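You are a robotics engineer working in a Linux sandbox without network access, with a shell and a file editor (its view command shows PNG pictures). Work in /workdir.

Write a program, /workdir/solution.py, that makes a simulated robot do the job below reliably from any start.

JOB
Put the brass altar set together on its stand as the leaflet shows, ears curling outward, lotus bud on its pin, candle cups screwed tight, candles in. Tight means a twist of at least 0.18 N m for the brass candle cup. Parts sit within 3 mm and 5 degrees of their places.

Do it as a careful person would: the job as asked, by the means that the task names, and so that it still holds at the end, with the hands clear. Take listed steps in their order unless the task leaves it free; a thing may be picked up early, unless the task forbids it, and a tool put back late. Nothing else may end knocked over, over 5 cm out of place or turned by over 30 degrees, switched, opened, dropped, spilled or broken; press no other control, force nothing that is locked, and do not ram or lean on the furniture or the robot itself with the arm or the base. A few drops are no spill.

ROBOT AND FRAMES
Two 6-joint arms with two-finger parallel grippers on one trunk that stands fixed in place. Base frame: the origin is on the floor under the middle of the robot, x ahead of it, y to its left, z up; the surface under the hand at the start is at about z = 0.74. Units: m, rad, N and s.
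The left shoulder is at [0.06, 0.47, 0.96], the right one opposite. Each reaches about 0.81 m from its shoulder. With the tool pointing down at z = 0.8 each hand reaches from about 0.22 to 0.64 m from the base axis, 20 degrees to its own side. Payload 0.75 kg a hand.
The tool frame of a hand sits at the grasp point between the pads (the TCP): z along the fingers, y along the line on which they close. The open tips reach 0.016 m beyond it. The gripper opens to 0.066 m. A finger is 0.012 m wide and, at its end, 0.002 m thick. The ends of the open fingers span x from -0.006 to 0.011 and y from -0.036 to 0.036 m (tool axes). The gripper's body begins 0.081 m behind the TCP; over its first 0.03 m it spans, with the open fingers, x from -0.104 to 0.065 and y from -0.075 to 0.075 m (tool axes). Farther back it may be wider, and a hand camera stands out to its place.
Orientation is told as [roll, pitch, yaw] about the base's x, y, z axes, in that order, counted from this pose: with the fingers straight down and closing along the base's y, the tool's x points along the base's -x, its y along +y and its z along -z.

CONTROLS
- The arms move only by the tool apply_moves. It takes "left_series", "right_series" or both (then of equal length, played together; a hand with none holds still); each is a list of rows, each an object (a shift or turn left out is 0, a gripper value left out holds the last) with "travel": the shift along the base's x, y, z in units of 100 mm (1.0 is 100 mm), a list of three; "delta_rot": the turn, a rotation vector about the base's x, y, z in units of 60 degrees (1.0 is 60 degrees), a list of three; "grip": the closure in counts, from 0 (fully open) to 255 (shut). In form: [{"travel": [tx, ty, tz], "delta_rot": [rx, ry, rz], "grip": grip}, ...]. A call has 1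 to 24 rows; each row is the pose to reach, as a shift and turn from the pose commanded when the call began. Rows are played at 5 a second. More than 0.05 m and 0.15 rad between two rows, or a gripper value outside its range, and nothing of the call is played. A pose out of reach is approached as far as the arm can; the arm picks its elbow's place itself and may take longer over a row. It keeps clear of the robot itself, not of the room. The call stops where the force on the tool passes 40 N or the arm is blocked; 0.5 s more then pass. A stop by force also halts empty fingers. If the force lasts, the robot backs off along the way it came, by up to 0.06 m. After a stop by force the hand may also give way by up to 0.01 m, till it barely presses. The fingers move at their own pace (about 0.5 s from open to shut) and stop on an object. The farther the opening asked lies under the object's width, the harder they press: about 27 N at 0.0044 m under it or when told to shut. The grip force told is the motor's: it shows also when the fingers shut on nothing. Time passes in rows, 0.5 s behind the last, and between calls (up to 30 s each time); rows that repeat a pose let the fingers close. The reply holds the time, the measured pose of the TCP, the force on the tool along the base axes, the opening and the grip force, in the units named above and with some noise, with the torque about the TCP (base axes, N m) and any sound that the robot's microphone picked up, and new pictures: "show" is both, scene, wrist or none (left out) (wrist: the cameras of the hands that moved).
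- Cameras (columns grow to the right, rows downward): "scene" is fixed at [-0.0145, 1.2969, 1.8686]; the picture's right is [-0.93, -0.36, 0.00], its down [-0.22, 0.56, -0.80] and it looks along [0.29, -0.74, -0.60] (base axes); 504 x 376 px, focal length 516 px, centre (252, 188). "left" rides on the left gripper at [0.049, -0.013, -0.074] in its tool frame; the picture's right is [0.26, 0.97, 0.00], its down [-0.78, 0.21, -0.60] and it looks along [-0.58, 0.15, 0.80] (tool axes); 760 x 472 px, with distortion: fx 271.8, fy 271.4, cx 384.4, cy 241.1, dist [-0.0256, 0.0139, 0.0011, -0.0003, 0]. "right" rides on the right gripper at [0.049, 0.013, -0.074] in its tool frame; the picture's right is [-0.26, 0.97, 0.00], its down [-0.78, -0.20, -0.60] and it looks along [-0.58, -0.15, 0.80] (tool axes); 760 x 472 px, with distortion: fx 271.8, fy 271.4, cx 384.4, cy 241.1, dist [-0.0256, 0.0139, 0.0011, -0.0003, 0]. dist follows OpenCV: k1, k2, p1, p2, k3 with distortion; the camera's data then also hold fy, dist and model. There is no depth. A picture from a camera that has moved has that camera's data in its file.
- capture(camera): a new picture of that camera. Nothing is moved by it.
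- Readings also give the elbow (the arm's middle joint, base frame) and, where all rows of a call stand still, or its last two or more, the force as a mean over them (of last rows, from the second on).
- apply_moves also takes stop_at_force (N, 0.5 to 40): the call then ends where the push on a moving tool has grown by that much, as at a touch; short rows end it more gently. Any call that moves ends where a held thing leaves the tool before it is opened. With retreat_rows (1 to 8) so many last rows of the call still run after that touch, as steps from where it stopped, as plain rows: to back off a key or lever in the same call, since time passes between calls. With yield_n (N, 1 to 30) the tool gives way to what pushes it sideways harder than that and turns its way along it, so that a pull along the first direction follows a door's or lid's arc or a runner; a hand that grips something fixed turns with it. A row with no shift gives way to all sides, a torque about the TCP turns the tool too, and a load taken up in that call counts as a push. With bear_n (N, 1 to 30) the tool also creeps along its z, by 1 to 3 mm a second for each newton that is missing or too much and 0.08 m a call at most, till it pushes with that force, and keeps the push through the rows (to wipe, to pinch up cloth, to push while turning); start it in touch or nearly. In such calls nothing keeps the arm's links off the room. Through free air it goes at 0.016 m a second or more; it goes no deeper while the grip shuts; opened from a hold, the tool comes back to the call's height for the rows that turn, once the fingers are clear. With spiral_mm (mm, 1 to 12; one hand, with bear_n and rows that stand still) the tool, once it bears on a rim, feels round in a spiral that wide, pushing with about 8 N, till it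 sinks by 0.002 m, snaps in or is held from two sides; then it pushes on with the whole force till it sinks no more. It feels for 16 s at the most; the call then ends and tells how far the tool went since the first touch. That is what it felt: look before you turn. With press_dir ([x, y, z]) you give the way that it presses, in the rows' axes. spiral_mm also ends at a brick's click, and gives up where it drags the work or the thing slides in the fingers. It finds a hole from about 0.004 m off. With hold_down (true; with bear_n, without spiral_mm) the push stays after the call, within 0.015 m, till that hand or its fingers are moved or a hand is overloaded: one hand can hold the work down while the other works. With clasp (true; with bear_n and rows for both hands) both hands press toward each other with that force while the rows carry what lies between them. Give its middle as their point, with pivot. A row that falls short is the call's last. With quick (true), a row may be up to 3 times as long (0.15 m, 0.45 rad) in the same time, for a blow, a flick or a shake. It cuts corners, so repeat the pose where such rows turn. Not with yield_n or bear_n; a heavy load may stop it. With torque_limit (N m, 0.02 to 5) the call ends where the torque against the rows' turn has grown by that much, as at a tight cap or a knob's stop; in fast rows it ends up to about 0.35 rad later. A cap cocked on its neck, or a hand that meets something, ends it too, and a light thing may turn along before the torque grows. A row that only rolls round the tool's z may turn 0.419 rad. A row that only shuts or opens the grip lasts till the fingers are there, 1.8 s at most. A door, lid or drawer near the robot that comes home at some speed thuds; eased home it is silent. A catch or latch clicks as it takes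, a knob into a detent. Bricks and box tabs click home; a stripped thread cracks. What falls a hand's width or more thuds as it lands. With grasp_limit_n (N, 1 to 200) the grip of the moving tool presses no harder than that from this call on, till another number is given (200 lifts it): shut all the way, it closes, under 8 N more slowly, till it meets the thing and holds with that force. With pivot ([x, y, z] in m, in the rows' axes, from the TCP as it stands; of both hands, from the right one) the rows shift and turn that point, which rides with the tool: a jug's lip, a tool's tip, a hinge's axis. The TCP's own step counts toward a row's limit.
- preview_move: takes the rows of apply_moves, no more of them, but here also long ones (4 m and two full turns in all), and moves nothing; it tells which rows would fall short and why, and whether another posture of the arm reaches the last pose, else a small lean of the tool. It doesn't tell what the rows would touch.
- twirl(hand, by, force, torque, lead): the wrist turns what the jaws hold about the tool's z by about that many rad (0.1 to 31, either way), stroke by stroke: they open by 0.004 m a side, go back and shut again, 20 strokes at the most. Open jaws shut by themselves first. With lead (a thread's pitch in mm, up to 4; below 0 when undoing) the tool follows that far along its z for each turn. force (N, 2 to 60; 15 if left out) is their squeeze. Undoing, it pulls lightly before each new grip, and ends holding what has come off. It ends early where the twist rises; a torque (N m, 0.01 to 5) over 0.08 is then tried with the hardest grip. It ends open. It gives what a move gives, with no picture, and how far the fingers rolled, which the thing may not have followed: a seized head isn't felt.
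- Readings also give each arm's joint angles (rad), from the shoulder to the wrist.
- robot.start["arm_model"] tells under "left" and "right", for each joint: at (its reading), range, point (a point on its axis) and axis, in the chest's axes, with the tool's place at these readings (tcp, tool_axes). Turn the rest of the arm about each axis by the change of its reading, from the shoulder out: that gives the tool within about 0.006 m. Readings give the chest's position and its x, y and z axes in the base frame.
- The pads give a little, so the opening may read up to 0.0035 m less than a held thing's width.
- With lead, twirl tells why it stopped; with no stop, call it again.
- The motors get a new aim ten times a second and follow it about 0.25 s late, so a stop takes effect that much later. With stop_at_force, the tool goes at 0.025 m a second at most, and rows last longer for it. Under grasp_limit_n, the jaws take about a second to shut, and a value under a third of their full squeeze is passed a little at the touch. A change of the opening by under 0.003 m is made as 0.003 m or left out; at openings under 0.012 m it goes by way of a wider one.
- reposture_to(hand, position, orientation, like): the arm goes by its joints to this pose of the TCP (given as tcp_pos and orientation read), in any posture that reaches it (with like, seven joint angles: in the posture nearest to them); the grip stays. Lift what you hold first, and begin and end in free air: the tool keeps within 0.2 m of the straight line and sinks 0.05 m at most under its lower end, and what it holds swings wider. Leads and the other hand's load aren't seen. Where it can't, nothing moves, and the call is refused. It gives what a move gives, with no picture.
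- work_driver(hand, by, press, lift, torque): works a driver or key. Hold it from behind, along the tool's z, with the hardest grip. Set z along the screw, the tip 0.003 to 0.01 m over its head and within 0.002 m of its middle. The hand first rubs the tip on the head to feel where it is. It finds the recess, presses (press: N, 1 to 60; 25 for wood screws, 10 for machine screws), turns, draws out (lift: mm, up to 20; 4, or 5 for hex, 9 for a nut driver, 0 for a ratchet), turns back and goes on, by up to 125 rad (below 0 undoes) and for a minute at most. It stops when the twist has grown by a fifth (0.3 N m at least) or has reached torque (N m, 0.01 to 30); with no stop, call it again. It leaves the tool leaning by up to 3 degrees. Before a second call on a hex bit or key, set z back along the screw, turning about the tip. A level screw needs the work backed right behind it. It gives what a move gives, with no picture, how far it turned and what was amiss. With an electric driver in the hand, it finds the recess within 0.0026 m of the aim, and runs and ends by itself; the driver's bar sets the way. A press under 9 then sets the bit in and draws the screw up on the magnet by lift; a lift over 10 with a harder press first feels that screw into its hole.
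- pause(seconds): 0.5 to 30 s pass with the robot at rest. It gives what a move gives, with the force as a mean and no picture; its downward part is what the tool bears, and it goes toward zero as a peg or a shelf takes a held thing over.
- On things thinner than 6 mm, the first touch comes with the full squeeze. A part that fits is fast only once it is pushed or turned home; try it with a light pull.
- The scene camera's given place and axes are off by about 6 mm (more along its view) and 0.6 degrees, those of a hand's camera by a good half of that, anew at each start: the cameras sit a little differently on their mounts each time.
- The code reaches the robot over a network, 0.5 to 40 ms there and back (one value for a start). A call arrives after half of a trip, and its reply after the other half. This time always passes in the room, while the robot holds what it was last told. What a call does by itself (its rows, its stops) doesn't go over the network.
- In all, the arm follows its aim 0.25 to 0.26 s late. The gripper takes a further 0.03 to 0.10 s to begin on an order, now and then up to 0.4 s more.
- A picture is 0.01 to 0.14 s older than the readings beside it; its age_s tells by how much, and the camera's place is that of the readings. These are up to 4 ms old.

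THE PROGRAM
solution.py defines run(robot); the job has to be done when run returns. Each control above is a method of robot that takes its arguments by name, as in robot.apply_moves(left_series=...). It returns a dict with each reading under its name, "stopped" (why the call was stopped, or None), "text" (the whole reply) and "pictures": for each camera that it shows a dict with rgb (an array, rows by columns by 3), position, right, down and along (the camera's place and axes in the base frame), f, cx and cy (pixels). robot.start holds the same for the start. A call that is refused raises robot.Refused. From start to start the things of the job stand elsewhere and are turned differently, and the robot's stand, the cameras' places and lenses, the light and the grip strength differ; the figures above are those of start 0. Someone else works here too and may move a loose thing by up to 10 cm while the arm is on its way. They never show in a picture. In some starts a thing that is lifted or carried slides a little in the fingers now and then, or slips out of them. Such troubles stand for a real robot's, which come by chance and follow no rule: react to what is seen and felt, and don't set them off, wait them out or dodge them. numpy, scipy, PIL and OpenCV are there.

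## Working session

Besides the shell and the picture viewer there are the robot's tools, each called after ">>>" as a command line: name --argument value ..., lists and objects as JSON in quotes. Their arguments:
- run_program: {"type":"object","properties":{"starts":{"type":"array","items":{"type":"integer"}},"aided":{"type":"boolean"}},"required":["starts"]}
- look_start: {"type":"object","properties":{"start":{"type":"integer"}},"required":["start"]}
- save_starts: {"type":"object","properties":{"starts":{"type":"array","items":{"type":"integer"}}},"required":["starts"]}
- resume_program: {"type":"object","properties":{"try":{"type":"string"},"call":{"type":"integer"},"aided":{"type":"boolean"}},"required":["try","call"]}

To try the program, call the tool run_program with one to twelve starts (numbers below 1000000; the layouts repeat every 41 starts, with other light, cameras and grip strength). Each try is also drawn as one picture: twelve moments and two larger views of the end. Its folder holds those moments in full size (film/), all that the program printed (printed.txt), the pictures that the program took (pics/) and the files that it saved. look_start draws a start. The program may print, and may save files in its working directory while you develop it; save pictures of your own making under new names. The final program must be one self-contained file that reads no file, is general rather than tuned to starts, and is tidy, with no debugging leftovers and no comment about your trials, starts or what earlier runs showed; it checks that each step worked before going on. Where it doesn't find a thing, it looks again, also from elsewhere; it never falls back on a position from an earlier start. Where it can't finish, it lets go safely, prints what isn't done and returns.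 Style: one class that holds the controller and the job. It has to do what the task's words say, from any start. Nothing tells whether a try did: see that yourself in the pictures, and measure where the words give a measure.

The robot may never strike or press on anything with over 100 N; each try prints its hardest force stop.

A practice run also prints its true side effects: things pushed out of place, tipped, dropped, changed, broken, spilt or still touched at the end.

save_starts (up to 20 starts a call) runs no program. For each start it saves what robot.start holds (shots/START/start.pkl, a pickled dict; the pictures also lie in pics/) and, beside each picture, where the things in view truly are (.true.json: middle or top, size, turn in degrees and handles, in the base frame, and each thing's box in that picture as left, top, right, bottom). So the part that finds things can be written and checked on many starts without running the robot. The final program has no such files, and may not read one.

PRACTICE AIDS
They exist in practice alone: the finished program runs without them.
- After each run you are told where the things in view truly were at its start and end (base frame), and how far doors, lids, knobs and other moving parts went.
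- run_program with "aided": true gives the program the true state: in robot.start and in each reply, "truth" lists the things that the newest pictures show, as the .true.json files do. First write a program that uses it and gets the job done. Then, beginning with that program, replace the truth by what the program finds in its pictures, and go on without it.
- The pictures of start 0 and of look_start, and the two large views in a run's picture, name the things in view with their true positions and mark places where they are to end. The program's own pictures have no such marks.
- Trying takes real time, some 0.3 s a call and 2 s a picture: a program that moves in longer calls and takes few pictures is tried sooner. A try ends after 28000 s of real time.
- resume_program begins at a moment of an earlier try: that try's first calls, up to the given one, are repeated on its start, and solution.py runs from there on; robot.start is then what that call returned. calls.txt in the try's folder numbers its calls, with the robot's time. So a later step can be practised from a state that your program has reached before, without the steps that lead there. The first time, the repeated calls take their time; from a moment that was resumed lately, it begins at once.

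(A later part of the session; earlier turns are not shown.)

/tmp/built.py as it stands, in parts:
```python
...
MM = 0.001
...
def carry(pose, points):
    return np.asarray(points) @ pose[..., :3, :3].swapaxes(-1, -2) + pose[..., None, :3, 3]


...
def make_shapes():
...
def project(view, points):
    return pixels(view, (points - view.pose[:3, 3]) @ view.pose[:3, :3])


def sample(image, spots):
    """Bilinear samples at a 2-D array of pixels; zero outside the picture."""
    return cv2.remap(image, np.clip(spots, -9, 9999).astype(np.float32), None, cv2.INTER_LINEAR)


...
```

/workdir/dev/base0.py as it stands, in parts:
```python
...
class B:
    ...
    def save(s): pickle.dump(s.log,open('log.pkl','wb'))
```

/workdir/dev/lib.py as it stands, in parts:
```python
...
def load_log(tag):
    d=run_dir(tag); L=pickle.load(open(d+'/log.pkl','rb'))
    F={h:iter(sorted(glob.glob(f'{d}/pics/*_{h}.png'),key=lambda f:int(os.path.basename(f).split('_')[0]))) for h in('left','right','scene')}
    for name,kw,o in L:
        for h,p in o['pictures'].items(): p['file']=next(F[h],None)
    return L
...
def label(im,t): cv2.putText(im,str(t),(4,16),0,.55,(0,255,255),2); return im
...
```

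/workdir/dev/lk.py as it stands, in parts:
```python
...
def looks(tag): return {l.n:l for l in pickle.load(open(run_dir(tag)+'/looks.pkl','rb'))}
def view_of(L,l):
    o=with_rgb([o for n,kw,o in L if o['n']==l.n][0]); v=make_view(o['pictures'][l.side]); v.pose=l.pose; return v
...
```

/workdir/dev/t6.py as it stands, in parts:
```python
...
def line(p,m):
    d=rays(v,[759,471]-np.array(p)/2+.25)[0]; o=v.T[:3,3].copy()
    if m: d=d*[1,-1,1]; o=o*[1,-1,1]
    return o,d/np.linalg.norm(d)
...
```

```bash
cd /workdir && sed -n 739,845p runs/037_start84/printed.txt | grep -v swing | cut -c1-215 | sed 's/lags.*//' | head -80
```

```text
PICK ear right at [ 226.9 -398.1] cost 9.7 tilt 50 head 151 -> relay [ 232.8 -342.3]
    grip #775 open 25.6 force 0.0
    glide #776 z 77.8 err [-0.3  1.3  1.4  0.3  0.2  0.1] F [-0.6  0.4 -3.3] 
  look #777 ear sup 0.63 n126 sur 0.9 step [ 0.1 -0.4  0.2  0.5 -0.5  0.8] | stand  | at [ 226.9 -398.4   20.1] lean 1.4 true [ 236. -411.] z[ 4. 64.] tilt 3 yaw -95.0 
    glide #778 z 58.7 err [ 1.  -1.2  0.5 -0.2 -0.1 -0.5] F [ 1.7 -0.8  1.3] 
  look #779 ear sup 0.66 n157 sur 0.8 step [ 0.1 -0.1  0.4  0.1 -0.1  0. ] | stand  | at [ 226.9 -398.4   20.2] lean 1.5 true [ 236. -411.] z[ 4. 64.] tilt 3 yaw -95.0 
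    glide #780 z 47.7 err [ 1.   0.8 -0.3  0.  -0.  -0.2] F [ 1.3 -0.6  2.2] 
    glide #781 z 42.9 err [-0.4  0.1  0.7  0.  -0.  -0.2] F [ 0.7 -1.7  2.2] 
    grip #782 open 9.9 force 26.2
    glide #784 z 88.2 err [-0.1  0.7  0.1 -0.3 -0.1  0.3] F [ 3.7  0.3 -3.2] 
  look #785 ear sup 0.68 n127 sur 2.5 step [-0.3 -0.3  0.1 -3.   0.3  0.1] | stand  | at [ 226.2 -397.3   65.4] lean 1.5 true [ 235. -409.] z[ 50. 109.] tilt 1 yaw -95.0 
  look #786 holder sup 0.68 n74 sur 0.7 step [ 0.1 -0.3  0.1 -0.   0.   0.1] | stand  | at [ 234.  -330.3   -0. ] lean 0.2  
  look #788 ear sup 0.70 n126 sur 0.5 step [ 0.1 -0.   0.  -0.2 -0.2  0.2] | stand  | at [ 232.3 -342.7   54.9] lean 0.2 true [ 240. -355.] z[39. 98.] tilt 1 yaw -95.0 
    glide #789 z 66.9 err [ 0.6 -1.2 -0.6  0.4 -0.1 -0.4] F [-2.6 -0.4  1.1] 
  look #790 ear sup 0.66 n125 sur 0.4 step [ 0.1 -0.   0.1 -0.2 -0.1  0.1] | stand  | at [ 233.8 -343.1   44.3] lean 0.3 true [ 242. -356.] z[28. 88.] tilt 2 yaw -95.0 
    glide #791 z 59.8 err [ 0.4 -0.9 -0.7 -0.1  0.1 -0.4] F [-2.9 -0.2  0.1] 
    glide #792 z 59.8 err [-0.5  0.3 -0.2 -0.1  0.2 -0. ] F [ 0.2 -0.3 -3.2] 
    glide #793 z 56.6 err [-0.3  0.2  1.3  0.2  0.1  0. ] F [-2.  -1.1 11.4] 
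    glide #794 z 53.6 err [-0.   0.3  4.1  0.3  0.4 -0.5] F [-2.7 -3.  20.8] 
    glide #795 z 50.6 err [ 0.6  0.3  6.7  0.6  0.9 -0.6] F [-1.9 -4.7 28.7] 
  look #806 ear sup 0.66 n125 sur 0.3 step [ 0.   0.   0.1 -0.  -0.1 -0. ] | stand  | at [ 231.9 -342.3   36.1] lean 1.0 true [ 240. -354.] z[19. 79.] tilt 3 yaw -95.0 
    glide #807 z 76.8 err [ 0.3 -0.7  0.2  0.2 -0.1  0.4] F [ 3.1  0.  -3.9] 
  look #808 ear sup 0.71 n125 sur 0.2 step [-0.1  0.   0.   0.   0.  -0. ] | stand  | at [ 232.5 -343.3   54.8] lean 0.2 true [ 241. -355.] z[38. 98.] tilt 2 yaw -95.0 
  look #810 ear sup 0.71 n125 sur 0.1 step [ 0.   0.  -0.   0.  -0.1 -0. ] | stand  | at [ 232.4 -342.5   54.7] lean 0.3 true [ 240. -354.] z[38. 98.] tilt 2 yaw -95.0 
    glide #811 z 66.8 err [ 1.1  0.2  0.2 -0.1 -0.2 -0.2] F [-3.1 -0.8  1.1] 
  look #812 ear sup 0.68 n127 sur 0.2 step [ 0.1 -0.  -0.  -0.1 -0.1  0. ] | stand  | at [ 233.5 -341.9   44.4] lean 0.1 true [ 241. -354.] z[27. 88.] tilt 2 yaw -95.0 
    glide #813 z 59.7 err [-0.3  0.6 -0.1 -0.  -0.  -0.2] F [-2.5 -0.7  1.1] 
    glide #814 z 56.7 err [0.  0.7 1.6 0.1 0.3 0. ] F [-3.5  0.2  8.4] 
    glide #815 z 53.7 err [ 0.2  0.8  4.3  0.2  0.4 -0.3] F [ 0.9 -2.3 19.6] 
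    glide #816 z 50.7 err [ 0.2  0.7  7.1  0.7  0.5 -0.3] F [-1.  -3.3 25.3] 
  look #827 ear sup 0.67 n125 sur 0.3 step [ 0.  -0.   0.   0.  -0.2  0. ] | stand  | at [ 231.8 -342.9   36.2] lean 1.0 true [ 240. -354.] z[19. 79.] tilt 3 yaw -95.0 
    glide #828 z 76.7 err [-0.7 -0.7  0.1  0.1 -0.   0.2] F [ 2.1  0.2 -4.2] 
  look #829 ear sup 0.68 n128 sur 0.2 step [-0.  -0.1  0.  -0.1 -0.  -0. ] | stand  | at [ 231.7 -343.5   54.6] lean 0.1 true [ 240. -355.] z[37. 98.] tilt 2 yaw -95.0 
  look #831 ear sup 0.69 n129 sur 0.1 step [-0.  0. -0.  0. -0.  0.] | stand  | at [ 232.  -342.6   54.5] lean 0.4 true [ 240. -354.] z[37. 98.] tilt 2 yaw -95.0 
    glide #832 z 66.7 err [-0.5  0.3 -0.4  0.1  0.1 -0.2] F [-2.5 -1.   1.1] 
  look #833 ear sup 0.67 n128 sur 0.1 step [ 0.  -0.  -0.  -0.  -0.1 -0. ] | stand  | at [ 232.7 -342.2   44. ] lean 0.3 true [ 242. -354.] z[27. 87.] tilt 2 yaw -91.0 
    glide #834 z 59.7 err [ 0.3 -0.2 -0.4 -0.   0.1 -0. ] F [-1.9 -1.2  1.6] 
    glide #835 z 56.3 err [ 0.3 -0.2  1.9  0.  -0.  -0.1] F [-1.1 -2.6  9.3] 
    glide #836 z 53.3 err [ 0.7 -0.1  4.7  0.3  0.6 -0.3] F [-1.7 -4.8 17.8] 
  look #847 ear sup 0.64 n128 sur 0.4 step [ 0.1  0.   0.   0.1 -0.2 -0.1] | stand  | at [ 232.6 -342.8   36.3] lean 1.1 true [ 242. -353.] z[18. 79.] tilt 3 yaw -91.0 
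    glide #848 z 76.7 err [ 0.6 -0.6 -0.7  0.1 -0.   0.2] F [ 2.5  0.2 -4.2] 
  look #849 ear sup 0.66 n129 sur 0.2 step [-0.1 -0.  -0.   0.  -0.  -0. ] | stand  | at [ 233.1 -343.5   53.8] lean 0.2 true [ 242. -354.] z[36. 97.] tilt 2 yaw -91.0 
  look #851 ear sup 0.67 n126 sur 0.1 step [-0. -0. -0. -0. -0.  0.] | stand  | at [ 233.2 -342.2   54.7] lean 0.4 true [ 242. -352.] z[37. 98.] tilt 2 yaw -95.0 
    glide #852 z 66.7 err [-0.2  1.1 -0.3  0.2 -0.  -0.4] F [ 1.7 -0.2 -0.6] 
  look #853 ear sup 0.67 n128 sur 0.1 step [ 0.  -0.   0.   0.  -0.1 -0. ] | stand  | at [ 232.2 -341.3   44.1] lean 0.4 true [ 240. -351.] z[27. 87.] tilt 2 yaw -99.0 
    glide #854 z 59.6 err [-0.3 -0.4 -0.  -0.1  0.1  0.1] F [-1.4 -0.1 -0.1] 
    glide #855 z 56.6 err [ 0.3 -0.1  2.  -0.1  0.1  0.1] F [-2.8 -3.2 11.2] 
    glide #856 z 53.6 err [ 0.7 -0.1  4.6  0.3  0.4 -0.6] F [-0.1 -3.8 20. ] 
  look #867 ear sup 0.64 n129 sur 0.5 step [ 0.1 -0.   0.1 -0.1 -0.1 -0.1] | stand  | at [ 231.7 -344.7   36.4] lean 0.6 true [ 239. -353.] z[19. 79.] tilt 3 yaw -99.0 
    glide #868 z 76.6 err [-0.5 -0.8 -0.  -0.1 -0.2  0.1] F [ 2.9  0.7 -4. ] 
  look #869 ear sup 0.68 n132 sur 0.6 step [-0.  -0.  -0.   0.1 -0.4 -0.3] | stand  | at [ 232.4 -343.7   54.4] lean 0.6 true [ 240. -353.] z[37. 97.] tilt 3 yaw -100.0 
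  look #871 ear sup 0.70 n131 sur 0.4 step [ 0.   0.  -0.1  0.2 -0.1 -0.1] | stand  | at [ 232.6 -343.2   54.1] lean 0.1 true [ 241. -352.] z[36. 97.] tilt 3 yaw -95.0 
    glide #872 z 66.6 err [ 0.2  0.2  0.5  0.1  0.2 -0. ] F [-2.8 -0.3  0.9] 
  look #873 ear sup 0.68 n131 sur 0.3 step [ 0.   0.  -0.   0.2 -0.1 -0.1] | stand  | at [ 233.  -342.3   45.1] lean 0.4 true [ 241. -351.] z[27. 88.] tilt 3 yaw -95.0 
    glide #874 z 59.6 err [ 0.9  0.8 -0.2 -0.2 -0.1 -0.1] F [-2.3 -0.4  1.4] 
    glide #875 z 56.4 err [ 1.1  0.7  1.9  0.2 -0.3 -0.1] F [ 1.4 -0.5 13.8] 
    glide #876 z 53.4 err [ 1.3  0.6  4.8  0.4  0.2 -0.2] F [-2.  -1.6 18.5] 
  look #887 ear sup 0.67 n133 sur 0.7 step [ 0.1  0.1 -0.   0.3 -0.1 -0.2] | stand  | at [ 232.6 -342.3   36.4] lean 1.2 true [ 240. -351.] z[18. 79.] tilt 4 yaw -96.0 
    glide #888 z 76.6 err [-1.6  0.  -0.1 -0.   0.1  0. ] F [ 3.3  0.  -3.8] 
  look #889 ear sup 0.68 n134 sur 0.4 step [-0.1 -0.  -0.   0.1  0.  -0.1] | stand  | at [ 230.9 -342.7   54.3] lean 0.3 true [ 239. -351.] z[37. 97.] tilt 3 yaw -96.0 
Trouble: the ear does not go in
    glide #892 z 43.6 err [-0.1 -0.8 -2.2 -0.   0.4 -0.1] F [-4.3 -2.   0.9] 
    glide #893 z 35.6 err [-0.6 -0.9 -1.8 -0.   0.3 -0.1] F [-4.1 -1.7  1.1] 
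    glide #894 z 27.6 err [-0.  -0.5 -1.7 -0.   0.4 -0.2] F [-5.1 -2.5  1.6] 
    glide #895 z 24.6 err [ 0.3 -0.3 -1.8  0.1  0.4 -0.4] F [ 1.2  0.  -0.1] 
    glide #896 z 21.6 err [ 0.4 -0.3  0.2  0.2  0.1 -0.2] F [-4.3 -2.8  6.3] 
    glide #897 z 18.6 err [ 2.4  0.8  3.1  0.4 -0.2 -0.1] F [-5.3 -3.1  5.6] 
    glide #898 z 15.6 err [ 4.1  0.8  5.7  0.7 -0.5 -0.6] F [ 2.2  0.  11.3] 
    glide #899 z 12.6 err [ 4.   0.8  8.6  0.7 -0.4 -0.6] F [-1.5 -1.  10.7] 
    glide #900 z 21.3 err [ 0.   0.1  0.5  0.  -0.  -0. ] F [-0.6 -0.2  0.8] 
    grip #901 open 25.6 force 0.0
    glide #902 z 40.1 err [-0.2  0.9 -0.7 -0.2 -0.2  0. ] F [ 5.1  3.2 -2.8] 
    glide #903 z 62.1 err [-0.5  1.2  0.5 -0.1  0.1  0.2] F [ 5.7  3.2 -3.9] 
    grip #927 open 65.6 force 0.1
SURVEY 2 cpu 13: holder(234,-327) lid(307,19) ear(555,-78) candle(238,-289) candle(242,-245) bud(317,-177)
```

```bash
cd /workdir && cat src/g_plan.py
```

```text
    # ------------------------------------------------------------ planning

    def finished(self, kind):
        """The poses that the parts of a kind have in the finished set."""
        if kind == 'stand':
            return [place_of(self.stand)]
        return [pose @ local for pose in self.finished(MOUNTS[kind][0]) for local in mounts(kind)]

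    def obstacles(self, without=(), built=()):
        """What stands in the way, with the kinds in `built` thought of as already in their places."""
        return (self.scenery([*without, *(thing for thing in self.things if thing.kind in built)]) + self.fixtures
                + [(self.shapes[kind], pose) for kind in built for pose in self.finished(kind)])

    def path_costs(self, arm, paths, openings, obstacles, weight=0.0):
        """Costs of straight paths (paths, waypoints) of the tool."""
        costs, openings = np.full(len(paths), UNFIT), np.broadcast_to(openings, paths.shape[:2])
        fit = np.nonzero((hand_centres(paths[:, 2], openings[:, 2])[..., 2] - HAND.radii).min(1) > TABLE)[0]
        if len(fit):
            q = joints_for(arm, paths[fit], joints_for(arm, paths[fit, paths.shape[1] // 2])[:, None])
            costs[fit] = strain(arm, q, weight)
            fit, q = fit[costs[fit] < UNFIT], q[costs[fit] < UNFIT]
        if len(fit):
            gaps = clearances(*arm_spheres(arm, q, openings[fit]), obstacles, 0.015).min(-1)
            costs[fit] = np.where((gaps < 0.5 * MM).any(0), UNFIT, costs[fit] + 2 * ((1 - gaps / 0.015) ** 3).sum(0))
        return costs

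    def handlings(self, arm, thing, pose, rise, grasps=None, built=()):
        """For each grasp, the least cost of taking or leaving the thing at a pose, and the tool's path for it."""
        grasps = grasps or self.grasps[thing.kind]
        tools = pose @ grasps.turns[:, None] @ grasps.poses
        aways = [-tools[..., :3, 2]] + [UP] * (thing.kind != 'ear')
        paths = np.concatenate([handling_path(tools, away, rise) for away in aways])
        widths = np.tile(grasps.widths, len(paths))[:, None]
        costs = self.path_costs(arm, paths.reshape(-1, 6, 4, 4), np.where(np.arange(6) < 3, open_for(widths), widths),
                                self.obstacles([thing], built), WEIGHTS[thing.kind]).reshape(paths.shape[:2])
        costs[len(tools):] += 0.3
        return costs.min(0), paths[costs.argmin(0), np.arange(costs.shape[1])]

    def mounted(self, kind):
        return [thing for thing in self.things if thing.kind == kind and thing.done]

    def loose(self, kinds=ORDER):
        return [thing for thing in self.things if thing.kind in kinds and not thing.done]

    def seats(self, kind):
        """The free places for parts of a kind, each on its parent, with the depth to which a part goes in."""
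        seats = [Record(parent=parent, local=local, depth=MOUNTS[kind][3] * MM, final=True)
                 for parent in self.mounted(MOUNTS[kind][0]) for local in mounts(kind)]
        return [seat for seat in seats
                if all(norm(gap(place_of(thing), place_of(seat))[:3]) > 0.02 for thing in self.mounted(kind))]

    def best_move(self, thing, takes, seat):
        """The cheapest way to bring a thing to a seat in one grasp, given each arm's ways to take it."""
        moves = [Record(cost=UNFIT)]
        for arm, (costs, paths) in takes:
            if costs.min() < UNFIT:
                leave = self.handlings(arm, thing, place_of(seat), seat.depth + HOVER)[0]
                total = costs + leave + self.grasps[thing.kind].dislikes
                i = total.argmin()
                moves.append(Record(cost=total[i], thing=thing, arm=arm, grasp=i, path=paths[i], seat=seat))
        return min(moves, key=cost_of)

    def takes(self, thing, pose, built=()):
        return [(arm, self.handlings(arm, thing, pose, LIFT, built=built)) for arm in self.arms]

    def free_spots(self, thing):
        """Places on the table with room for the thing, the roomiest and best within reach of both arms first."""
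        spots = self.table[(self.table[:, 0] < 0.66) & (abs(self.table[:, 1]) < 0.4)]
        width = norm(thing.shape.corners[:, :2], axis=1).max() + (0.025 if tumbled(thing) else 0.008 * (thing.kind == 'ear'))
        room = clearances(spots[:, None] + (TABLE + 0.015) * UP, np.array([width]), self.obstacles([thing]), 0.05).min(0)
        reach = np.max([norm(spots[:, :2] - arm.shoulder[:2], axis=1) for arm in self.arms], 0)
        chosen = []
        for i in np.argsort(reach - 2 * room):
            if room[i] > 0.01 and all(norm(spots[i] - spot) > 0.04 for spot in chosen):
                chosen.append(spots[i])
        return chosen

    def halts(self, thing):
        """Groups of places at which a thing can be set down on its way: the holder's slots, then spots on the table."""
        taken = [place_of(other)[:3, 3] for other in self.things if other.kind == 'ear' and other is not thing]
        for holder in [other for other in self.things if other.kind == 'holder' and thing.kind == 'ear']:
            slots = [Record(parent=holder, local=upright(x * MM, 0, HOLDER_TOP * MM, yaw), depth=EAR_PEG * MM, final=False)
                     for x in SLOTS for yaw in (0, np.pi)]
            yield [slot for slot in slots if all(norm(place_of(slot)[:3, 3] - place) > 0.02 for place in taken)]
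        for spot in self.free_spots(thing)[:40:4 if tumbled(thing) else 1]:
            yield [Record(parent=None, local=shifted(rest, spot), depth=0.0, final=False) for rest in ways_down(thing)]

    def best_relay(self, thing, takes, seat=None):
        """The cheapest way to set a thing down where it can be taken anew and, given its seat, brought there."""
        best, dislikes = Record(cost=UNFIT), self.grasps[thing.kind].dislikes
        leaves = [dislikes + (self.handlings(arm, thing, place_of(seat), seat.depth + HOVER)[0] if seat else 0)
                  for arm in self.arms]
        for tried, halts in enumerate(self.halts(thing)):
            if best.cost < 3 + tried / 2:
                break
            for halt in halts:
                ways = self.takes(thing, place_of(halt))
                onward = min((costs + leave).min() for (_, (costs, _)), leave in zip(ways, leaves))
                if tumbled(thing):
                    rise, fall = (halt.local - place_of(thing))[2, 2], 1 - halt.local[2, 2]
                    onward = 3 * fall + min(onward, 15 + 15 * fall if rise > 0.3 else 40 + 5 * fall)
                for (arm, (costs, paths)), (_, (there, _)) in zip(takes, ways):
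                    total = costs + there + dislikes + onward
                    i = total.argmin()
                    if total[i] < best.cost:
                        best = Record(cost=total[i], thing=thing, arm=arm, grasp=i, path=paths[i], seat=halt)
        best.cost += RELAY_COST / 2
        return best

    def next_move(self, kind):
        """Shares the loose parts of a kind out among their seats and tells the best move to make now."""
        parts, seats = self.loose([kind]), self.seats(kind)
        if not parts:
            raise RuntimeError(f'the next {kind} does not show')
        takes = [self.takes(part, place_of(part)) for part in parts]
        moves = [[self.best_move(part, ways, seat) for seat in seats] for part, ways in zip(parts, takes)]
        for with_relays in (False, True):
            costs = np.array([[move.cost + 3 * norm(gap(place_of(part), place_of(seat))[:3])
                               for move, seat in zip(row, seats)] for row, part in zip(moves, parts)])
            chosen = [moves[i][j] for i, j in zip(*linear_sum_assignment(costs))]
            if with_relays or max(move.cost for move in chosen) < RELAY_COST:
                break
            moves = [[min(move, self.best_relay(part, ways, seat), key=cost_of) if move.cost > RELAY_COST else move
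                      for move, seat in zip(row, seats)] for row, part, ways in zip(moves, parts, takes)]
        move = min(chosen, key=cost_of)
        if move.cost >= UNFIT:
            raise RuntimeError(f'no way found to bring the next {kind} to its place')
        return move

    def early_move(self, thing):
        """A move that fetches a thing out from where the parts mounted before it would block it; None if not needed."""
        def effort(takes):
            return min((costs + self.grasps[thing.kind].dislikes).min() for _, (costs, _) in takes)

        later = effort(self.takes(thing, place_of(thing), ORDER[:ORDER.index(thing.kind)]))
        if later > RELAY_COST:
            takes = self.takes(thing, place_of(thing))
            if effort(takes) < min(later - RELAY_COST / 2, UNFIT / 2):
                move = self.best_relay(thing, takes)
                return move if move.cost < UNFIT else None

    def best_stroke(self, cup):
        """The arm, the half angle and the middle tool pose of the best stroke about a cup's axis."""
        grasps, strokes, place = self.grasps['cup'], [], place_of(cup)[:3, 3]
        holds = (grasps.turns[:, None] @ grasps.poses[grasps.dislikes < 2]).reshape(-1, 4, 4)
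        entries = handling_path(upright(*place) @ holds, -holds[:, :3, 2], 0)[:, :3]
        for arm, half in itertools.product(self.arms, np.array([110, 80, 60, 42, 30]) * DEG):
            sweeps = upright(*place, np.linspace(half, -half, 7)) @ holds[:, None]
            costs = np.max([self.path_costs(arm, paths, open_for(grasps.widths[0]), self.obstacles([cup]))
                            for paths in (entries, sweeps)], 0) + 3 / half + 5 * norm(holds[:, :2, 2], axis=1)
            i = costs.argmin()
            strokes.append(Record(cost=costs[i], cup=cup, arm=arm, half=half, hold=holds[i], path=entries[i]))
        if min(map(cost_of, strokes)) >= UNFIT:
            raise RuntimeError('no way found to turn the cup')
        return min(strokes, key=cost_of)

    def room(self, arm, q):
        """For joint readings: how far the hand and what it holds are from everything, and where a fingertip is."""
        centres, radii = arm_spheres(arm, q, np.full(len(q), arm.opening))
        if arm.held:
            corners = arm.held.shape.corners[::7 if arm.held.kind in TURNED else 1]
            centres = np.concatenate([centres, carry(true_pose(arm, q) @ arm.held.local, corners)], 1)
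            radii = np.r_[radii, np.zeros(len(corners))]
        gaps = clearances(centres, radii, self.obstacles([arm.held]), BERTH).min(0)
        return np.minimum(gaps, (centres[..., 2] - radii).min(1) - TABLE), centres[:, 0]

    def route(self, arm, goal):
        """Joint waypoints to `goal` that keep clear of everything, and keep a load low for as long as they can."""
        def crowding(q):
            gaps, tips = self.room(arm, q)
            wanted = np.minimum((end_gaps - 2 * MM + 0.15 * norm(tips[:, None] - ends, axis=2)).min(1), BERTH - MM)
            return np.maximum(wanted - gaps, 0) / np.maximum(wanted, 8 * MM)

        nodes = np.vstack([arm.q, goal, stations(arm, goal)])
        end_gaps, ends = self.room(arm, nodes[:2])
        nodes = nodes[crowding(nodes) < 0.3]
        heights = np.maximum(true_pose(arm, nodes)[:, 2, 3] - ends[:, 2].min(), 0) * bool(arm.held)
        costs = (abs(nodes[:, None] - nodes).max(2) + 0.5) * (1 + 12 * (heights[:, None] + heights))
        checked = set()
        while True:
            way, previous = [1], dijkstra(costs, indices=0, return_predecessors=True)[1]
            while way[0]:
                way.insert(0, previous[way[0]])
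            legs = set(zip(way, way[1:])) - checked
            if not legs:
                return nodes[way[1:]]
            for i, j in legs:
                q = np.linspace(nodes[i], nodes[j], int((abs(nodes[j] - nodes[i]) / ROUTE_STEPS).max()) + 2)
                hoisted = (overload(arm, q, arm.weight) > 0).mean() * max(q[0, 1] - q[-1, 1], 0)
                worst = crowding(q).max()
                costs[i, j] += 20 * worst + 200 * worst ** 3 + 8 * hoisted / DEG
            checked |= legs
```

```bash
cd /workdir && cat src/d_grasps.py src/b_shapes.py
```

```text
# ---------------------------------------------------------------- grasps and the room that a hand needs

ORDER = ('bell', 'vase', 'pan', 'neck', 'cup', 'pot', 'ear', 'lid', 'bud', 'candle')
STACK = {'bell': 36, 'vase': 66, 'pan': 111, 'neck': 126, 'cup': 150}
MOUNTS = {  # what a part sits on, its places along that, its height over it, and how deep it goes in (mm)
    **{kind: ('stand', (-ROD_SPAN, ROD_SPAN), height, ROD_TOP - height) for kind, height in STACK.items()},
    'pot': ('stand', (0,), 30, 8.8), 'ear': ('pot', (-SOCKET_SPAN, SOCKET_SPAN), SOCKET_TOP, EAR_PEG),
    'lid': ('pot', (0,), 67, 7), 'bud': ('lid', (0,), 39.4, 10.6), 'candle': ('cup', (0,), 16, 18)}
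WEIGHTS = dict(zip(ORDER, (2.9, 1.9, 1.9, 0.6, 1.1, 5.3, 0.7, 2.5, 0.9, 0.1)))
ROUND_GRIPS = {  # heights on a part's axis at which the pads take it, the best first, and its width (mm)
    'bell': ((5, 28), 46), 'vase': ((25, 31, 42), 34), 'pan': ((13,), 58), 'neck': ((12.5, 20), 24),
    'cup': ((14, 24), 31), 'bud': ((16, 21), 27), 'candle': ((42,), 13), 'lid': ((35,), 22)}
BACK_OFF, LIFT, HOVER, BERTH = 55 * MM, 45 * MM, 20 * MM, 31 * MM
ROUTE_STEPS = np.array([1.5, 1.5, 2, 4, 4, 8]) * DEG
FULL_SQUEEZE, WAX_SQUEEZE = 200, 14
UNFIT, RELAY_COST, TIGHT, OPEN, PATIENCE, STEPS = 100.0, 7.0, 0.18, 0.066, 5, 40
PARK = np.array([0, -15, 100, 0, 75, 0]) * DEG
TOUR = (  # the left tool's place, tilt, inward heading and roll for each picture of the table; mirrored for the right
    (0.37, 0.17, 1, -20, -20, -10), (0.33, 0.24, 1, -15, 30, 0), (0.39, 0.28, 1, -25, 40, -10),
    (0.35, 0.21, 1, -25, 80, -10), (0.48, 0.27, 1, -20, 70, 10), (0.48, 0.25, 1, -25, 90, -30),
    (0.44, 0.40, 1, -15, 60, -30), (0.40, 0.28, 1.02, 25, 55, 0))
PAD, PAD_END = np.array([2, 0, 9.5]), np.array([2, 0, 12])
STEP_UNITS = np.repeat([MM, DEG], 3)
IN_HAND = np.array([1.5, 0.6, 1.5, 1, 3, 1.5]) * STEP_UNITS
CREEP = np.array([0.5, 0.2, 0.5, 0.3, 1.5, 0.3]) * STEP_UNITS
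SLIDE = np.array([5, 1, 5, 4, 14, 4]) * STEP_UNITS
SPIRAL = np.array([0.65 * MM * k ** 0.5 * euler('Z', 3.14 * k ** 0.5)[:, 0] for k in range(1, 31)]).reshape(-1, 3, 3)


def count_of(kind):
    return 1 if kind in ('holder', 'pot', 'lid', 'bud') else 2


def mounts(kind):
    """The poses that parts of a kind have on what they sit on."""
    _, places, height, _ = MOUNTS[kind]
    return [upright(x * MM, 0, height * MM, np.pi * (x < 0)) for x in places]


def pad_grasp(point, closing, approach, pad=PAD):
    """The tool pose that lays a point of the pads, given in mm, on a point of a part."""
    axes = np.c_[np.cross(closing, approach), closing, approach]
    return frame((point - axes @ pad) * MM, axes)


def make_grasps(kind):
    """Tool poses in the part's frame, with the part's width and a dislike for each."""
    grasps = []
    if kind in ROUND_GRIPS:
        heights, width = ROUND_GRIPS[kind]
        ways = [(tilt * DEG, height, PAD, ((tilt - 40) * DEG) ** 2 + 2 * rank) for rank, height in enumerate(heights)
                for tilt in [0, 12, 22, 30, 37, 44, 51, 58] + [68, 78] * (kind == 'candle')]
        ways += [(tilt * DEG, heights[0], PAD_END if kind == 'candle' else PAD, 3.5)
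                 for tilt in range(-165, 181, 15) if kind != 'lid' or abs(tilt) <= 90]
        for (tilt, height, pad, dislike), heading in itertools.product(ways, range(0, 180, 15 if kind == 'lid' else 180)):
            _, closing, approach = pointing(tilt, heading * DEG).T
            tips_clear = 3.5 + 30 * (kind == 'lid') + 5.8 * np.cos(tilt) + 5.1 * abs(np.sin(tilt))
            grasps.append((pad_grasp(max(height, tips_clear) * UP, closing, approach, pad), width, dislike))
        if kind in ('vase', 'neck', 'cup', 'bud'):
            length = TURNED[kind][0][-1][-1][1]
            grasps += [(pad_grasp(length / 2 * UP, side * UP, np.array([1, 0, 0])), length, 5) for side in (-1, 1)]
    elif kind == 'pot':
        for tilt in np.arange(-40, 41, 10) * DEG:
            _, closing, approach = pointing(tilt, 0).T
            grasps.append((pad_grasp(np.array([0, 0, 57]), closing, approach, PAD_END), 55, tilt ** 2))
        for tilt, side in itertools.product(np.arange(0, 41, 10) * DEG, (-1, 1)):
            _, closing, approach = pointing(tilt, side * np.pi / 2).T
            point = np.array([46.6, side * 10 * np.sin(tilt), 55 + 7 * np.sin(tilt)])
            grasps.append((pad_grasp(point, closing, approach, PAD_END), 21, 2.5))
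    else:
        normal, along, side = euler('Y', 23 * DEG)[:, 0], euler('Y', 23 * DEG)[:, 2], np.array([0, 1, 0])
        for sign, angle in itertools.product((-1, 1), np.arange(-105, 106, 15) * DEG):
            approach = np.sin(angle) * side - np.cos(angle) * along
            inset = np.sign(angle) * 4.5 * abs(np.sin(2 * angle))
            grasps.append((pad_grasp(np.array([4.8, -inset, 18.1]), sign * normal, approach), 11, 0.3))
            if abs(angle) < 70 * DEG:
                pose = pad_grasp(np.array([4.8, 0, 18.1]), sign * side, pointing(angle, 0)[:, 2])
                curl_hides_peg = pose[0, 0] > 0
                grasps.append((pose, 16, 0.3 * angle ** 2 + 2 * curl_hides_peg))
    poses, widths, dislikes = map(np.array, zip(*grasps))
    yaws = np.arange(0, 360, 7.5 if kind in TURNED else 360 if kind == 'ear' else 180) * DEG
    return Record(poses=poses, widths=widths * MM, dislikes=dislikes, turns=upright(0, 0, 0, yaws))


def hand_spheres():
    """Spheres that fill the shut hand: centres, radii, and the side to which each moves as the hand opens."""
    spheres = []
    for z, side in itertools.product((14.5, 10, 5, 0, -7, -15, -25, -37, -51, -68), (-1, 1)):
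        radius = min(1.2 + 0.17 * (15 - z), 10)
        low, high = max(-4 - 0.34 * (15 - z), -27) + radius, min(9 + 0.22 * (15 - z), 25) - radius
        spheres += [(x, side * (radius + 0.099 * (15 - z)), z, radius, side) for x in np.linspace(low, high, 3)]
    spheres += [(0, y, -98, 24, 0) for y in (-56, -28, 0, 28, 56)]
    spheres += [(x, y, z, radius, 0) for y in (-12, 12)
                for x, z, radius in ((48, -92, 24), (24, -100, 24), (-40, -112, 25), (-80, -113, 28))]
    spheres += [(0, 0, z, 45, 0) for z in (-135, -170, -205)]
    spheres = np.array(spheres, float)
    return Record(centres=spheres[:, :3] * MM, radii=spheres[:, 3] * MM, sides=spheres[:, 4])


HAND = hand_spheres()


def hand_centres(tools, openings):
    return carry(tools, HAND.centres + np.multiply.outer(np.multiply.outer(openings, HAND.sides), [0, 0.5, 0]))


def arm_spheres(arm, q, openings):
    """Centres and radii of spheres on the hand and the forearm."""
    tools = true_pose(arm, q)
    wrist = tools[..., :3, 3] - arm.hand * tools[..., :3, 2]
    fore = euler('ZY', q[..., 0], q[..., 1] + q[..., 2])[..., 2]
    forearm = wrist[..., None, :] - fore[..., None, :] * np.array([0.05, 0.1, 0.16])[:, None]
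    return np.concatenate([hand_centres(tools, openings), forearm], -2), np.r_[HAND.radii, [0.04] * 3]


def clearances(centres, radii, obstacles, far=0.03):
    """For each obstacle, the least distance of each set of spheres from it, up to `far`."""
    gaps = []
    for shape, pose in obstacles:
        points = (centres - pose[:3, 3]) @ pose[:3, :3]
        low, high = shape.corners.min(0), shape.corners.max(0)
        near = (abs(points - (low + high) / 2) < (high - low) / 2 + radii[:, None] + far).all(-1)
        distance = np.full(near.shape, np.inf)
        distance[near] = distance_to(shape, points[near])
        gaps.append(np.minimum((distance - radii).min(-1), far))
    return np.array(gaps)


def strain(arm, q, weight):
    """How awkward joint paths (paths, waypoints, joints) are for straight moves; UNFIT where they can't be done."""
    bend, pitch = q[..., 2] - arm.crank, abs(q[..., 4])
    margin = np.minimum(q - arm.limits[0], arm.limits[1] - q).min(-1)
    unfit = ((bend < 16 * DEG) | (bend > 150 * DEG) | (pitch < 12 * DEG) | (margin < 0)).any(-1)
    unfit |= (abs(np.diff(q[..., 3::2], axis=-2)) > 55 * DEG).any((-2, -1))
    cost = (np.maximum(50 * DEG - bend, 0) / (25 * DEG)) ** 2 + (np.maximum(bend - 120 * DEG, 0) / (20 * DEG)) ** 2
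    cost += (np.maximum(30 * DEG - pitch, 0) / (14 * DEG)) ** 2 + 0.1 * (q[..., 3] ** 2 + q[..., 5] ** 2)
    cost += (np.maximum(8 * DEG - margin, 0) / (7 * DEG)) ** 2
    return np.where(unfit, UNFIT, cost.max(-1) + np.interp(overload(arm, q, weight).max(-1), (-0.4, 0.2, 3), (0, 1.5, 4)))


def handling_path(tools, away, rise):
    """The waypoints of a grasp or a release: along `away` while empty, straight up and down while loaded."""
    empty = [shifted(tools, share * BACK_OFF * away) for share in (1, 0.45, 0)]
    return np.stack(empty + [shifted(tools, share * rise * UP) for share in (0.3, 0.65, 1)], -3)


def stations(arm, goal):
    """Joint readings that a way to `goal` may lead through: over and beside the straight way, or easing the shoulder."""
    line = np.linspace(arm.q, goal, 3)
    poses = true_pose(arm, line)
    ends = poses[::2, 2, 3]
    shifts = np.array([(x, y, z) for x, y in ((0, 0), (0.1, 0), (-0.1, 0), (0, 0.1), (0, -0.1))
                       for z in (*ends, 0.87, 0.94, 1.01, 1.08) if z >= ends.min()])
    q = joints_for(arm, shifted(poses, shifts[:, None] - poses[:, :3, 3] * UP), line).reshape(-1, 6)
    if overload(arm, arm.q, arm.weight) > 0:
        eased = arm.q + lattice((15, 15), (0, 1), (30, 10), (0, 1), (90, 18), (0, 1)) * DEG
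        eased = eased[(eased[:, 2] < arm.q[2]) & ((overload(arm, eased, arm.weight) < 0) | (eased[:, 4] == arm.q[4]))]
        q = np.vstack([q, eased])
    return q[((q > arm.limits[0] + 3 * DEG) & (q < arm.limits[1])).all(1) & (q[:, 2] > arm.crank + 8 * DEG)]


def open_for(width):
    return np.minimum(width + 16 * MM, OPEN)


# ---------------------------------------------------------------- shapes of the parts (mm, origin under the middle)

TURNED = {  # convex pieces as (radius, height) outlines, and the radii of the circles on the top face
    'bell': ([[(22.8, 0), (23.1, 8.4), (18, 17.3), (9.2, 25.7)], [(9.2, 25.7), (10.6, 26.8), (10.9, 30)]], [3.5]),
    'vase': ([[(11.5, 0), (11.8, 1.5), (9.5, 4.9)], [(9.5, 4.9), (14.8, 14.4), (16.4, 22.8), (16.3, 28.6), (13.9, 33), (7.2, 39)],
              [(7.2, 39), (10.4, 42), (11, 45)]], [3.1]),
    'pan': ([[(12.4, 0), (26.4, 5.2), (28.2, 7), (28.9, 12.2), (28.8, 15)]], [26.7, 9, 3.3]),
    'neck': ([[(10, 0), (10.4, 3), (7.1, 5.2)], [(7.1, 5.2), (11.1, 7.8), (11.8, 15.9), (7.2, 19.7)],
              [(7.2, 19.7), (10.4, 21), (10.4, 24)]], [3]),
    'cup': ([[(12.2, 0), (13.1, 1.4), (13, 28)], [(13, 28), (15.6, 33.1), (15.5, 34)]], [8.1]),
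    'bud': ([[(9.8, 0), (10.3, 1), (8.2, 3.4)],
             [(8.2, 3.4), (11.4, 8.2), (12.6, 16), (11.4, 23.6), (5.6, 32), (0.8, 37)]], []),
    'candle': ([[(6.5, 0), (6.5, 57.4), (3, 63)]], []),
}
ROD_SPAN, ROD_TOP, FOOT_TOP, PLATE_TOP = 135, 161, 36, 38.8
SOCKET_SPAN, SOCKET_TOP, POT_TOP, EAR_PEG = 48.6, 62, 74, 14.5
SLOTS, CANDLE_HOLES, CANDLE_SEAT, HOLDER_TOP = (12, 67.7), (-38, -82), 4, 20
LEAFLET_SPAN, BORE_MOUTH = 210, 4.5
THREADED = ('bell', 'vase', 'pan', 'neck')
EAR_OUTER = [(-5.3, 0), (-3.6, 11.6), (2.5, 23.6), (12, 32.9), (22, 38.9)]
EAR_INNER = [(5.4, 0), (7.4, 12.1), (12.6, 23.8), (18.5, 29.3), (23.8, 34.5)]
SIGNS = list(itertools.product((-1, 1), repeat=2))


def ring(radius, z, x=0, y=0, count=28):
    angles = np.arange(count) * 2 * np.pi / count
    return np.c_[x + radius * np.cos(angles), y + radius * np.sin(angles), np.full(count, float(z))]


def lathe(outline, x=0, y=0, count=28):
    return np.vstack([ring(radius, z, x, y, count) for radius, z in outline])


def oblong(a, b, z, x=0, y=0):
    return np.array([[x - a, y - b, z], [x + a, y - b, z], [x + a, y + b, z], [x - a, y + b, z]], float)


def block(levels, x=0, y=0):
    """A stack of oblongs, each (half length, half width, height) and, if its corners are cut, by how much."""
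    return np.vstack([oblong(a - i, b - j, z, x, y) for a, b, z, *cut in levels
                      for i, j in ([(0, *cut), (*cut, 0)] if cut else [(0, 0)])])


def prism(points, half_width):
    return np.array([[x, y, z] for x, z in points for y in (-half_width, half_width)], float)


def make_shape(solids, marks=(), rim_only=False):
    """Edges, faces and bounding primitives of a union of convex solids, with flat loops drawn on it."""
    solids = [np.asarray(solid, float) * MM for solid in solids]
    hulls = [ConvexHull(solid) for solid in solids]
    planes = [hull.equations[np.unique(hull.equations.round(5), axis=0, return_index=True)[1]] for hull in hulls]
    ends, normals = [], []
    for solid, hull in zip(solids, hulls):
        face, corner = np.nonzero(hull.neighbors > np.arange(len(hull.neighbors))[:, None])
        pairs = solid[hull.simplices[face[:, None], (corner[:, None] + [1, 2]) % 3]]
        sides = hull.equations[np.c_[face, hull.neighbors[face, corner]], :3]
        probes = pairs.mean(1, keepdims=True) + (0.4 * sides - 0.3 * sides[:, ::-1]) * MM
        buried = np.any([(probes @ plane[:, :3].T + plane[:, 3]).max(-1) < 0 for plane in planes], (0, 2))
        keep = ((sides[:, 0] * sides[:, 1]).sum(1) < 0.9999) & ~buried
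        ends.append(pairs[keep])
        normals.append(sides[keep])
    sharp = [(sides[:, 0] * sides[:, 1]).sum(1) < 0.65 for sides in normals]
    for loop in marks:
        ends.append(np.stack([loop, np.roll(loop, -1, 0)], 1) * MM)
        normals.append(np.tile(UP if loop[0, 2] else -UP, (len(loop), 2, 1)))
        sharp.append(np.ones(len(loop), bool))
    low, high = np.array([s.min(0) for s in solids]), np.array([s.max(0) for s in solids])
    centres, halves, middle = (low + high) / 2, (high - low) / 2, (low.min(0) + high.max(0)) / 2
    turned = [norm((s - c)[:, :2], axis=1).max() < 1.01 * h[:2].min() for s, c, h in zip(solids, centres, halves)]
    corners = np.vstack(solids)
    return Record(solids=solids, corners=corners, planes=np.vstack(planes),
                  first=np.cumsum([0] + [len(p) for p in planes[:-1]]), ends=np.vstack(ends),
                  normals=np.vstack(normals), sharp=np.concatenate(sharp), rim_only=rim_only,
                  centres=centres, halves=halves, rounding=halves[:, 0] * turned,
                  middle=middle, radius=norm(corners - middle, axis=1).max())


def make_shapes():
    shapes = {}
    for kind, (pieces, circles) in TURNED.items():
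        marks = [ring(radius, pieces[-1][-1][1]) for radius in circles] + [ring(BORE_MOUTH, 0)] * (kind in THREADED)
        shapes[kind] = make_shape([lathe(piece, count=36) for piece in pieces], marks)
    rods = (-ROD_SPAN, ROD_SPAN)
    shapes['stand'] = make_shape(
        [block([(183.8 - inset, 63.9 - inset, z, 1.5)
                for inset, z in ((0.9, 7.7), (0, 9.7), (0, 22.2), (0.4, 23.7), (1.5, 24.8), (3, 25.2))]),
         block([(50.7, 38, 25.2), (50.7, 38, 28.5)]), block([(46, 32, 28.5), (46, 32, PLATE_TOP)])]
        + [lathe([(34, 25.2), (34, 29.7), (26.2, FOOT_TOP)], x, count=40) for x in rods]
        + [lathe([(2.9, FOOT_TOP), (2.9, ROD_TOP)], x, count=16) for x in rods],
        [ring(5.6, PLATE_TOP, 28 * i, 16 * j, 16) for i, j in SIGNS])
    shapes['holder'] = make_shape([block([(100, 22, 0), (100, 22, 20)])], [oblong(4, 7.2, 20, x) for x in SLOTS])
    shapes['pot'] = make_shape(
        [block([(40, 26, 47), (40, 26, POT_TOP)]), block([(35.2, 22, 25.8, 3.6), (41.5, 28, 37.6, 5.8), (42, 27.9, 48.1, 5.8)])]
        + [block([(41, 0.7, 71), (41, 0.7, 73.8)], 0, 26.5 * i) for i in (-1, 1)]
        + [block([(9.8, 10.7, 45), (9.8, 10.7, SOCKET_TOP)], 47 * i) for i in (-1, 1)]
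        + [lathe(piece, 28 * i, 16 * j, 12) for i, j in SIGNS
           for piece in ([(3.6, 0), (4.4, 9.6)], [(4.4, 9.6), (6.6, 21.5), (7.3, 25.8)])],
        [oblong(36.1, 21.7, POT_TOP)] + [oblong(4.5, 6.4, SOCKET_TOP, SOCKET_SPAN * i) for i in (-1, 1)])
    shapes['lid'] = make_shape(
        [block([(35.2, 19.8, 0), (35.2, 19.8, 6.5)]),
         block([(39.5, 26.6, 6, 5.2), (39.5, 26.6, 11.1, 5.2), (33.8, 21.3, 20, 4.5), (22.4, 14.5, 27, 5.3), (9.5, 9.5, 30.4, 2)]),
         lathe([(10.7, 27), (10.7, 39.4)]), lathe([(2.6, 39.4), (2.6, 48.5), (2, 50.3)], count=12)])
    shapes['ear'] = make_shape(
        [block([(3, 4.9, -EAR_PEG), (3.8, 6, -11.9), (3.8, 6, 0)]), prism(ring(4.8, 0, 25.9, 38.4, 16)[:, :2], 8)]
        + [prism(EAR_OUTER[i:i + 2] + EAR_INNER[i:i + 2], 7.7) for i in range(4)])
    return shapes


def finger_solids(opening):
    """Blade, heel and root of both fingers in tool axes; their inner faces close in toward the tips."""
    def slab(points):
        return np.array([[x, opening / MM / 2 + 0.099 * (15 - z) + side * thick, z]
                         for x, z, thick in points for side in (0, 1)])
    blade = slab([(-2.6, 15.3, 1.8), (7.1, 15.3, 1.8), (16.1, -30.5, 17.6), (19.5, -44, 19.7), (-26.9, -51.6, 20)])
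    heel = slab([(x, z, 19.7) for x, z, _ in ring(9.6, 0, 16.5, -50, 16)])
    root = slab([(-26.9, -51.6, 19.7), (16.9, -51.6, 19.7), (16.9, -81, 21), (-22.4, -81, 21)])
    return [solid * [1, side, 1] for solid in (blade, heel, root) for side in (1, -1)]


def distance_to(shape, points):
    """Distance of points, given in the shape's axes, from the boxes and cylinders round its pieces."""
    beyond = abs(points[..., None, :] - shape.centres) - shape.halves
    flat = np.maximum(beyond[..., :2] + shape.rounding[:, None], 0)
    side = np.hypot(flat[..., 0], flat[..., 1]) - shape.rounding
    return np.hypot(np.maximum(side, 0), np.maximum(beyond[..., 2], 0)).min(-1)


def poises(kind, shape):
    """The poses, but for their place, in which a part that is let go lies on its side or drops back onto its foot."""
    tilts = {'bell': (30, 50, 120), 'pan': (35, 60, 78), 'lid': (40,), 'pot': (15, 90)}.get(kind, (90,))
    axes = np.concatenate([euler('ZX', np.arange(0, 360, 45) * DEG, tilt * DEG) for tilt in tilts])
    return frame((TABLE - (axes[:, 2] @ shape.corners.T).min(1, keepdims=True)) * UP - axes @ shape.middle * (1 - UP), axes)


def rests(kind):
    """The poses, but for their place, in which a part is laid out on the table."""
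    if kind == 'ear':
        ways = frame(8 * MM * UP, euler('X', np.array([90, -90]) * DEG))
        return (upright(0, 0, TABLE, np.arange(0, 360, 12) * DEG)[:, None] @ ways).reshape(-1, 4, 4)
    return upright(0, 0, TABLE, np.arange(0, 180, 180 if kind in TURNED else 6 if kind == 'holder' else 12) * DEG)
```

```bash
cd /workdir/dev && cat lk.py; cat ctx.sh
```

```text
"""lk.py TAG [k=zoom] [r=half size px] [c=cols] [raw] n1 n2 ...: crops of looks with the model drawn"""
from lib import *
def looks(tag): return {l.n:l for l in pickle.load(open(run_dir(tag)+'/looks.pkl','rb'))}
def view_of(L,l):
    o=with_rgb([o for n,kw,o in L if o['n']==l.n][0]); v=make_view(o['pictures'][l.side]); v.pose=l.pose; return v
if __name__=='__main__':
    tag=sys.argv[1]; opt=dict(k=3,r=70,c=3); opt.update({a.split('=')[0]:float(a.split('=')[1]) for a in sys.argv[2:] if '=' in a}); ns=[int(a) for a in sys.argv[2:] if a.isdigit()]
    L=load_log(tag); K=looks(tag); S=make_shapes(); ims=[]
    for n in ns:
        l=K[n]; v=view_of(L,l); kind,T=l.things[l.target]; u,w=project(v,carry(T,S[kind].middle[None])+opt.get('dz',0)*MM*UP)[0]; r=opt['r']
        roi=(u-r,w-r,u+r,w+r) if r else None
        if 'raw' in sys.argv or 'both' in sys.argv: ims.append(label(draw(v,[],opt['k'],roi,flip=False),n))
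        if 'raw' not in sys.argv: ims.append(label(draw(v,[(S[k],T) for k,T in l.things],opt['k'],roi,flip=False),n))
    save(ims,int(opt['c']))
#!/bin/bash
# ctx.sh TAG CALL before after
f=/workdir/runs/$1/printed.txt; n=$(grep -n -m1 "#$2 " $f | cut -d: -f1); sed -n "$((n-${3:-10})),$((n+${4:-2}))p" $f | sed -e 's/ lags .*//' -e 's/  */ /g' -e 's/\[ /[/g' -e 's/ \]/]/g' | cut -c1-${W:-200}
```

```bash
cd /workdir/dev && python3 lk.py 037_start84 k=2.5 r=90 c=4 both 777 786 790 806 && echo ok
```

```text
ok
```

View /workdir/dev/v/a.png

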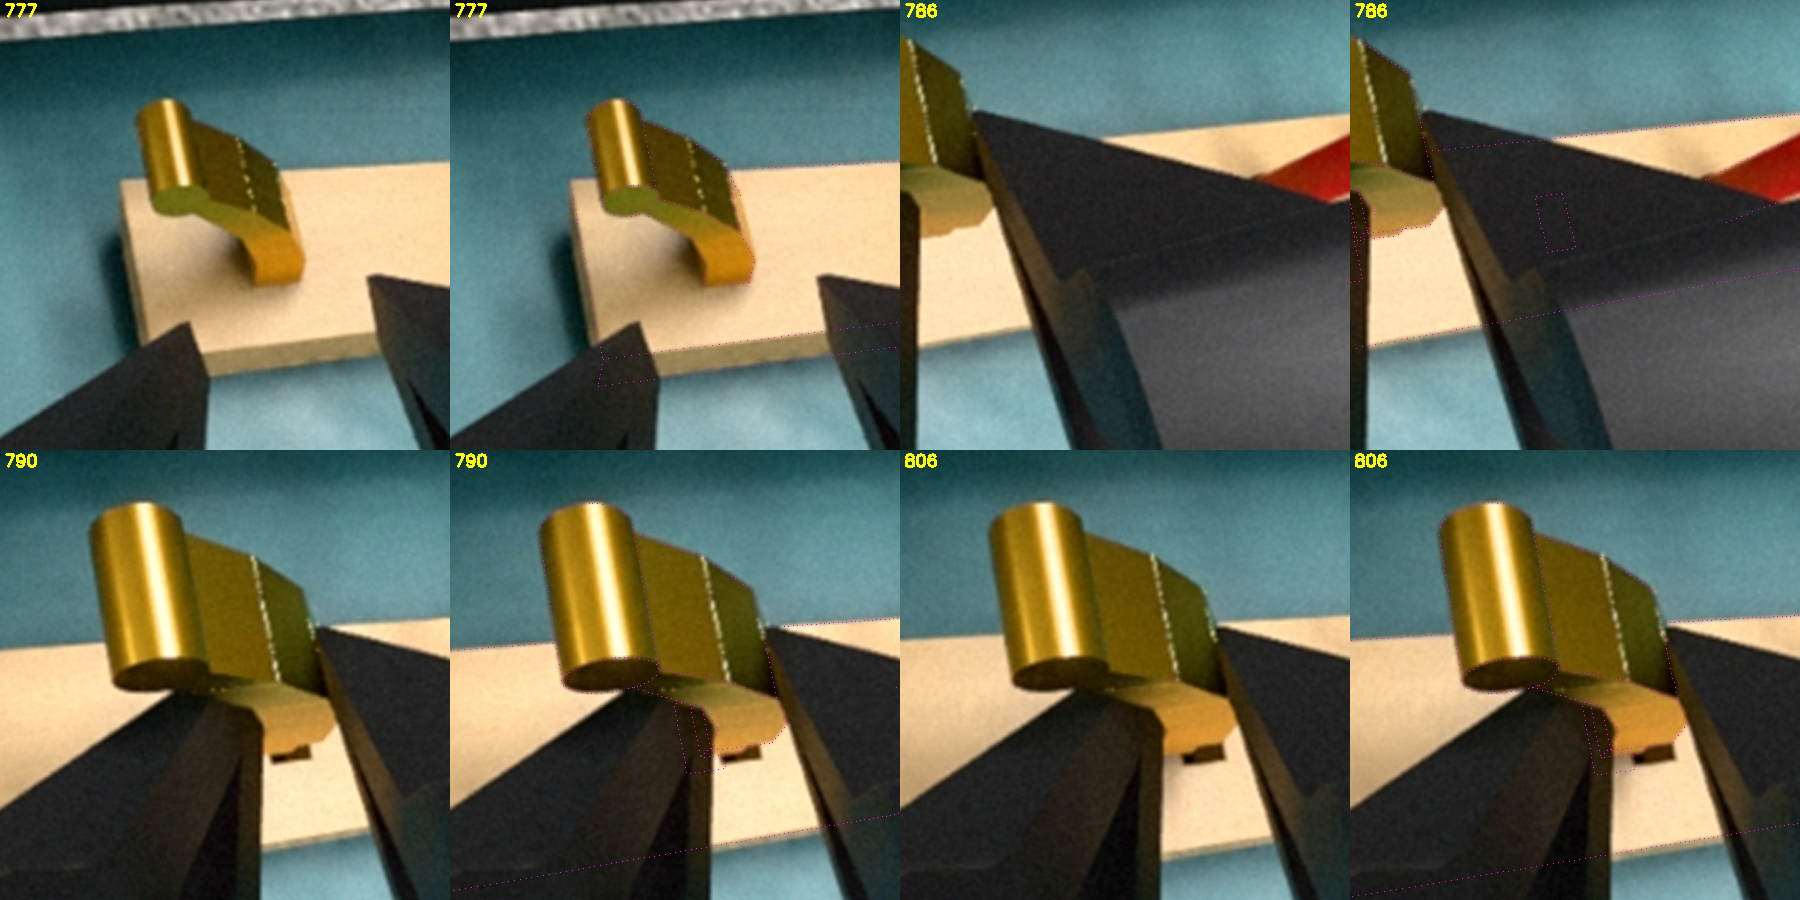

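```bash
cd /workdir/dev && cat > t71.py <<'E'
from lk import *
S=make_shapes(); ims=[]
for tag in ['037_start84','037_start88','037_start90','037_start95']:
    L=load_log(tag); K=looks(tag); C=[]
    for n,l in K.items():
        H=[T for k,T in l.things if k=='holder']
        if not H: continue
        p=carry(inv(l.pose)@H[0],np.array([[12,0,20]])*MM)[0]
        if p[2]>0 and abs(p[0]/p[2])<1.1 and -.75<p[1]/p[2]<.1: C.append((norm(p),n,H[0]))
    C.sort(key=lambda c:c[0])
    for d,n,H in C[:30:6][:4]:
        v=view_of(L,K[n]); x,y=np.meshgrid(np.arange(-110,110,.25),np.arange(-28,28,.25))
        P=np.stack([x,y,x*0+20],-1)*MM; im=sample(v.rgb,project(v,P@H[:3,:3].T+H[:3,3]))[:,:,::-1].copy()
        for a in (-100,-82,-38,0,12,67.7,100): cv2.line(im,(int((a+110)*4),0),(int((a+110)*4),30),(255,0,255),1)
        ims.append(label(im,'%s %d %.0f'%(tag[-2:],n,d*1e3)))
save(ims,2)
E
python3 t71.py && echo ok
```

```text
ok
```

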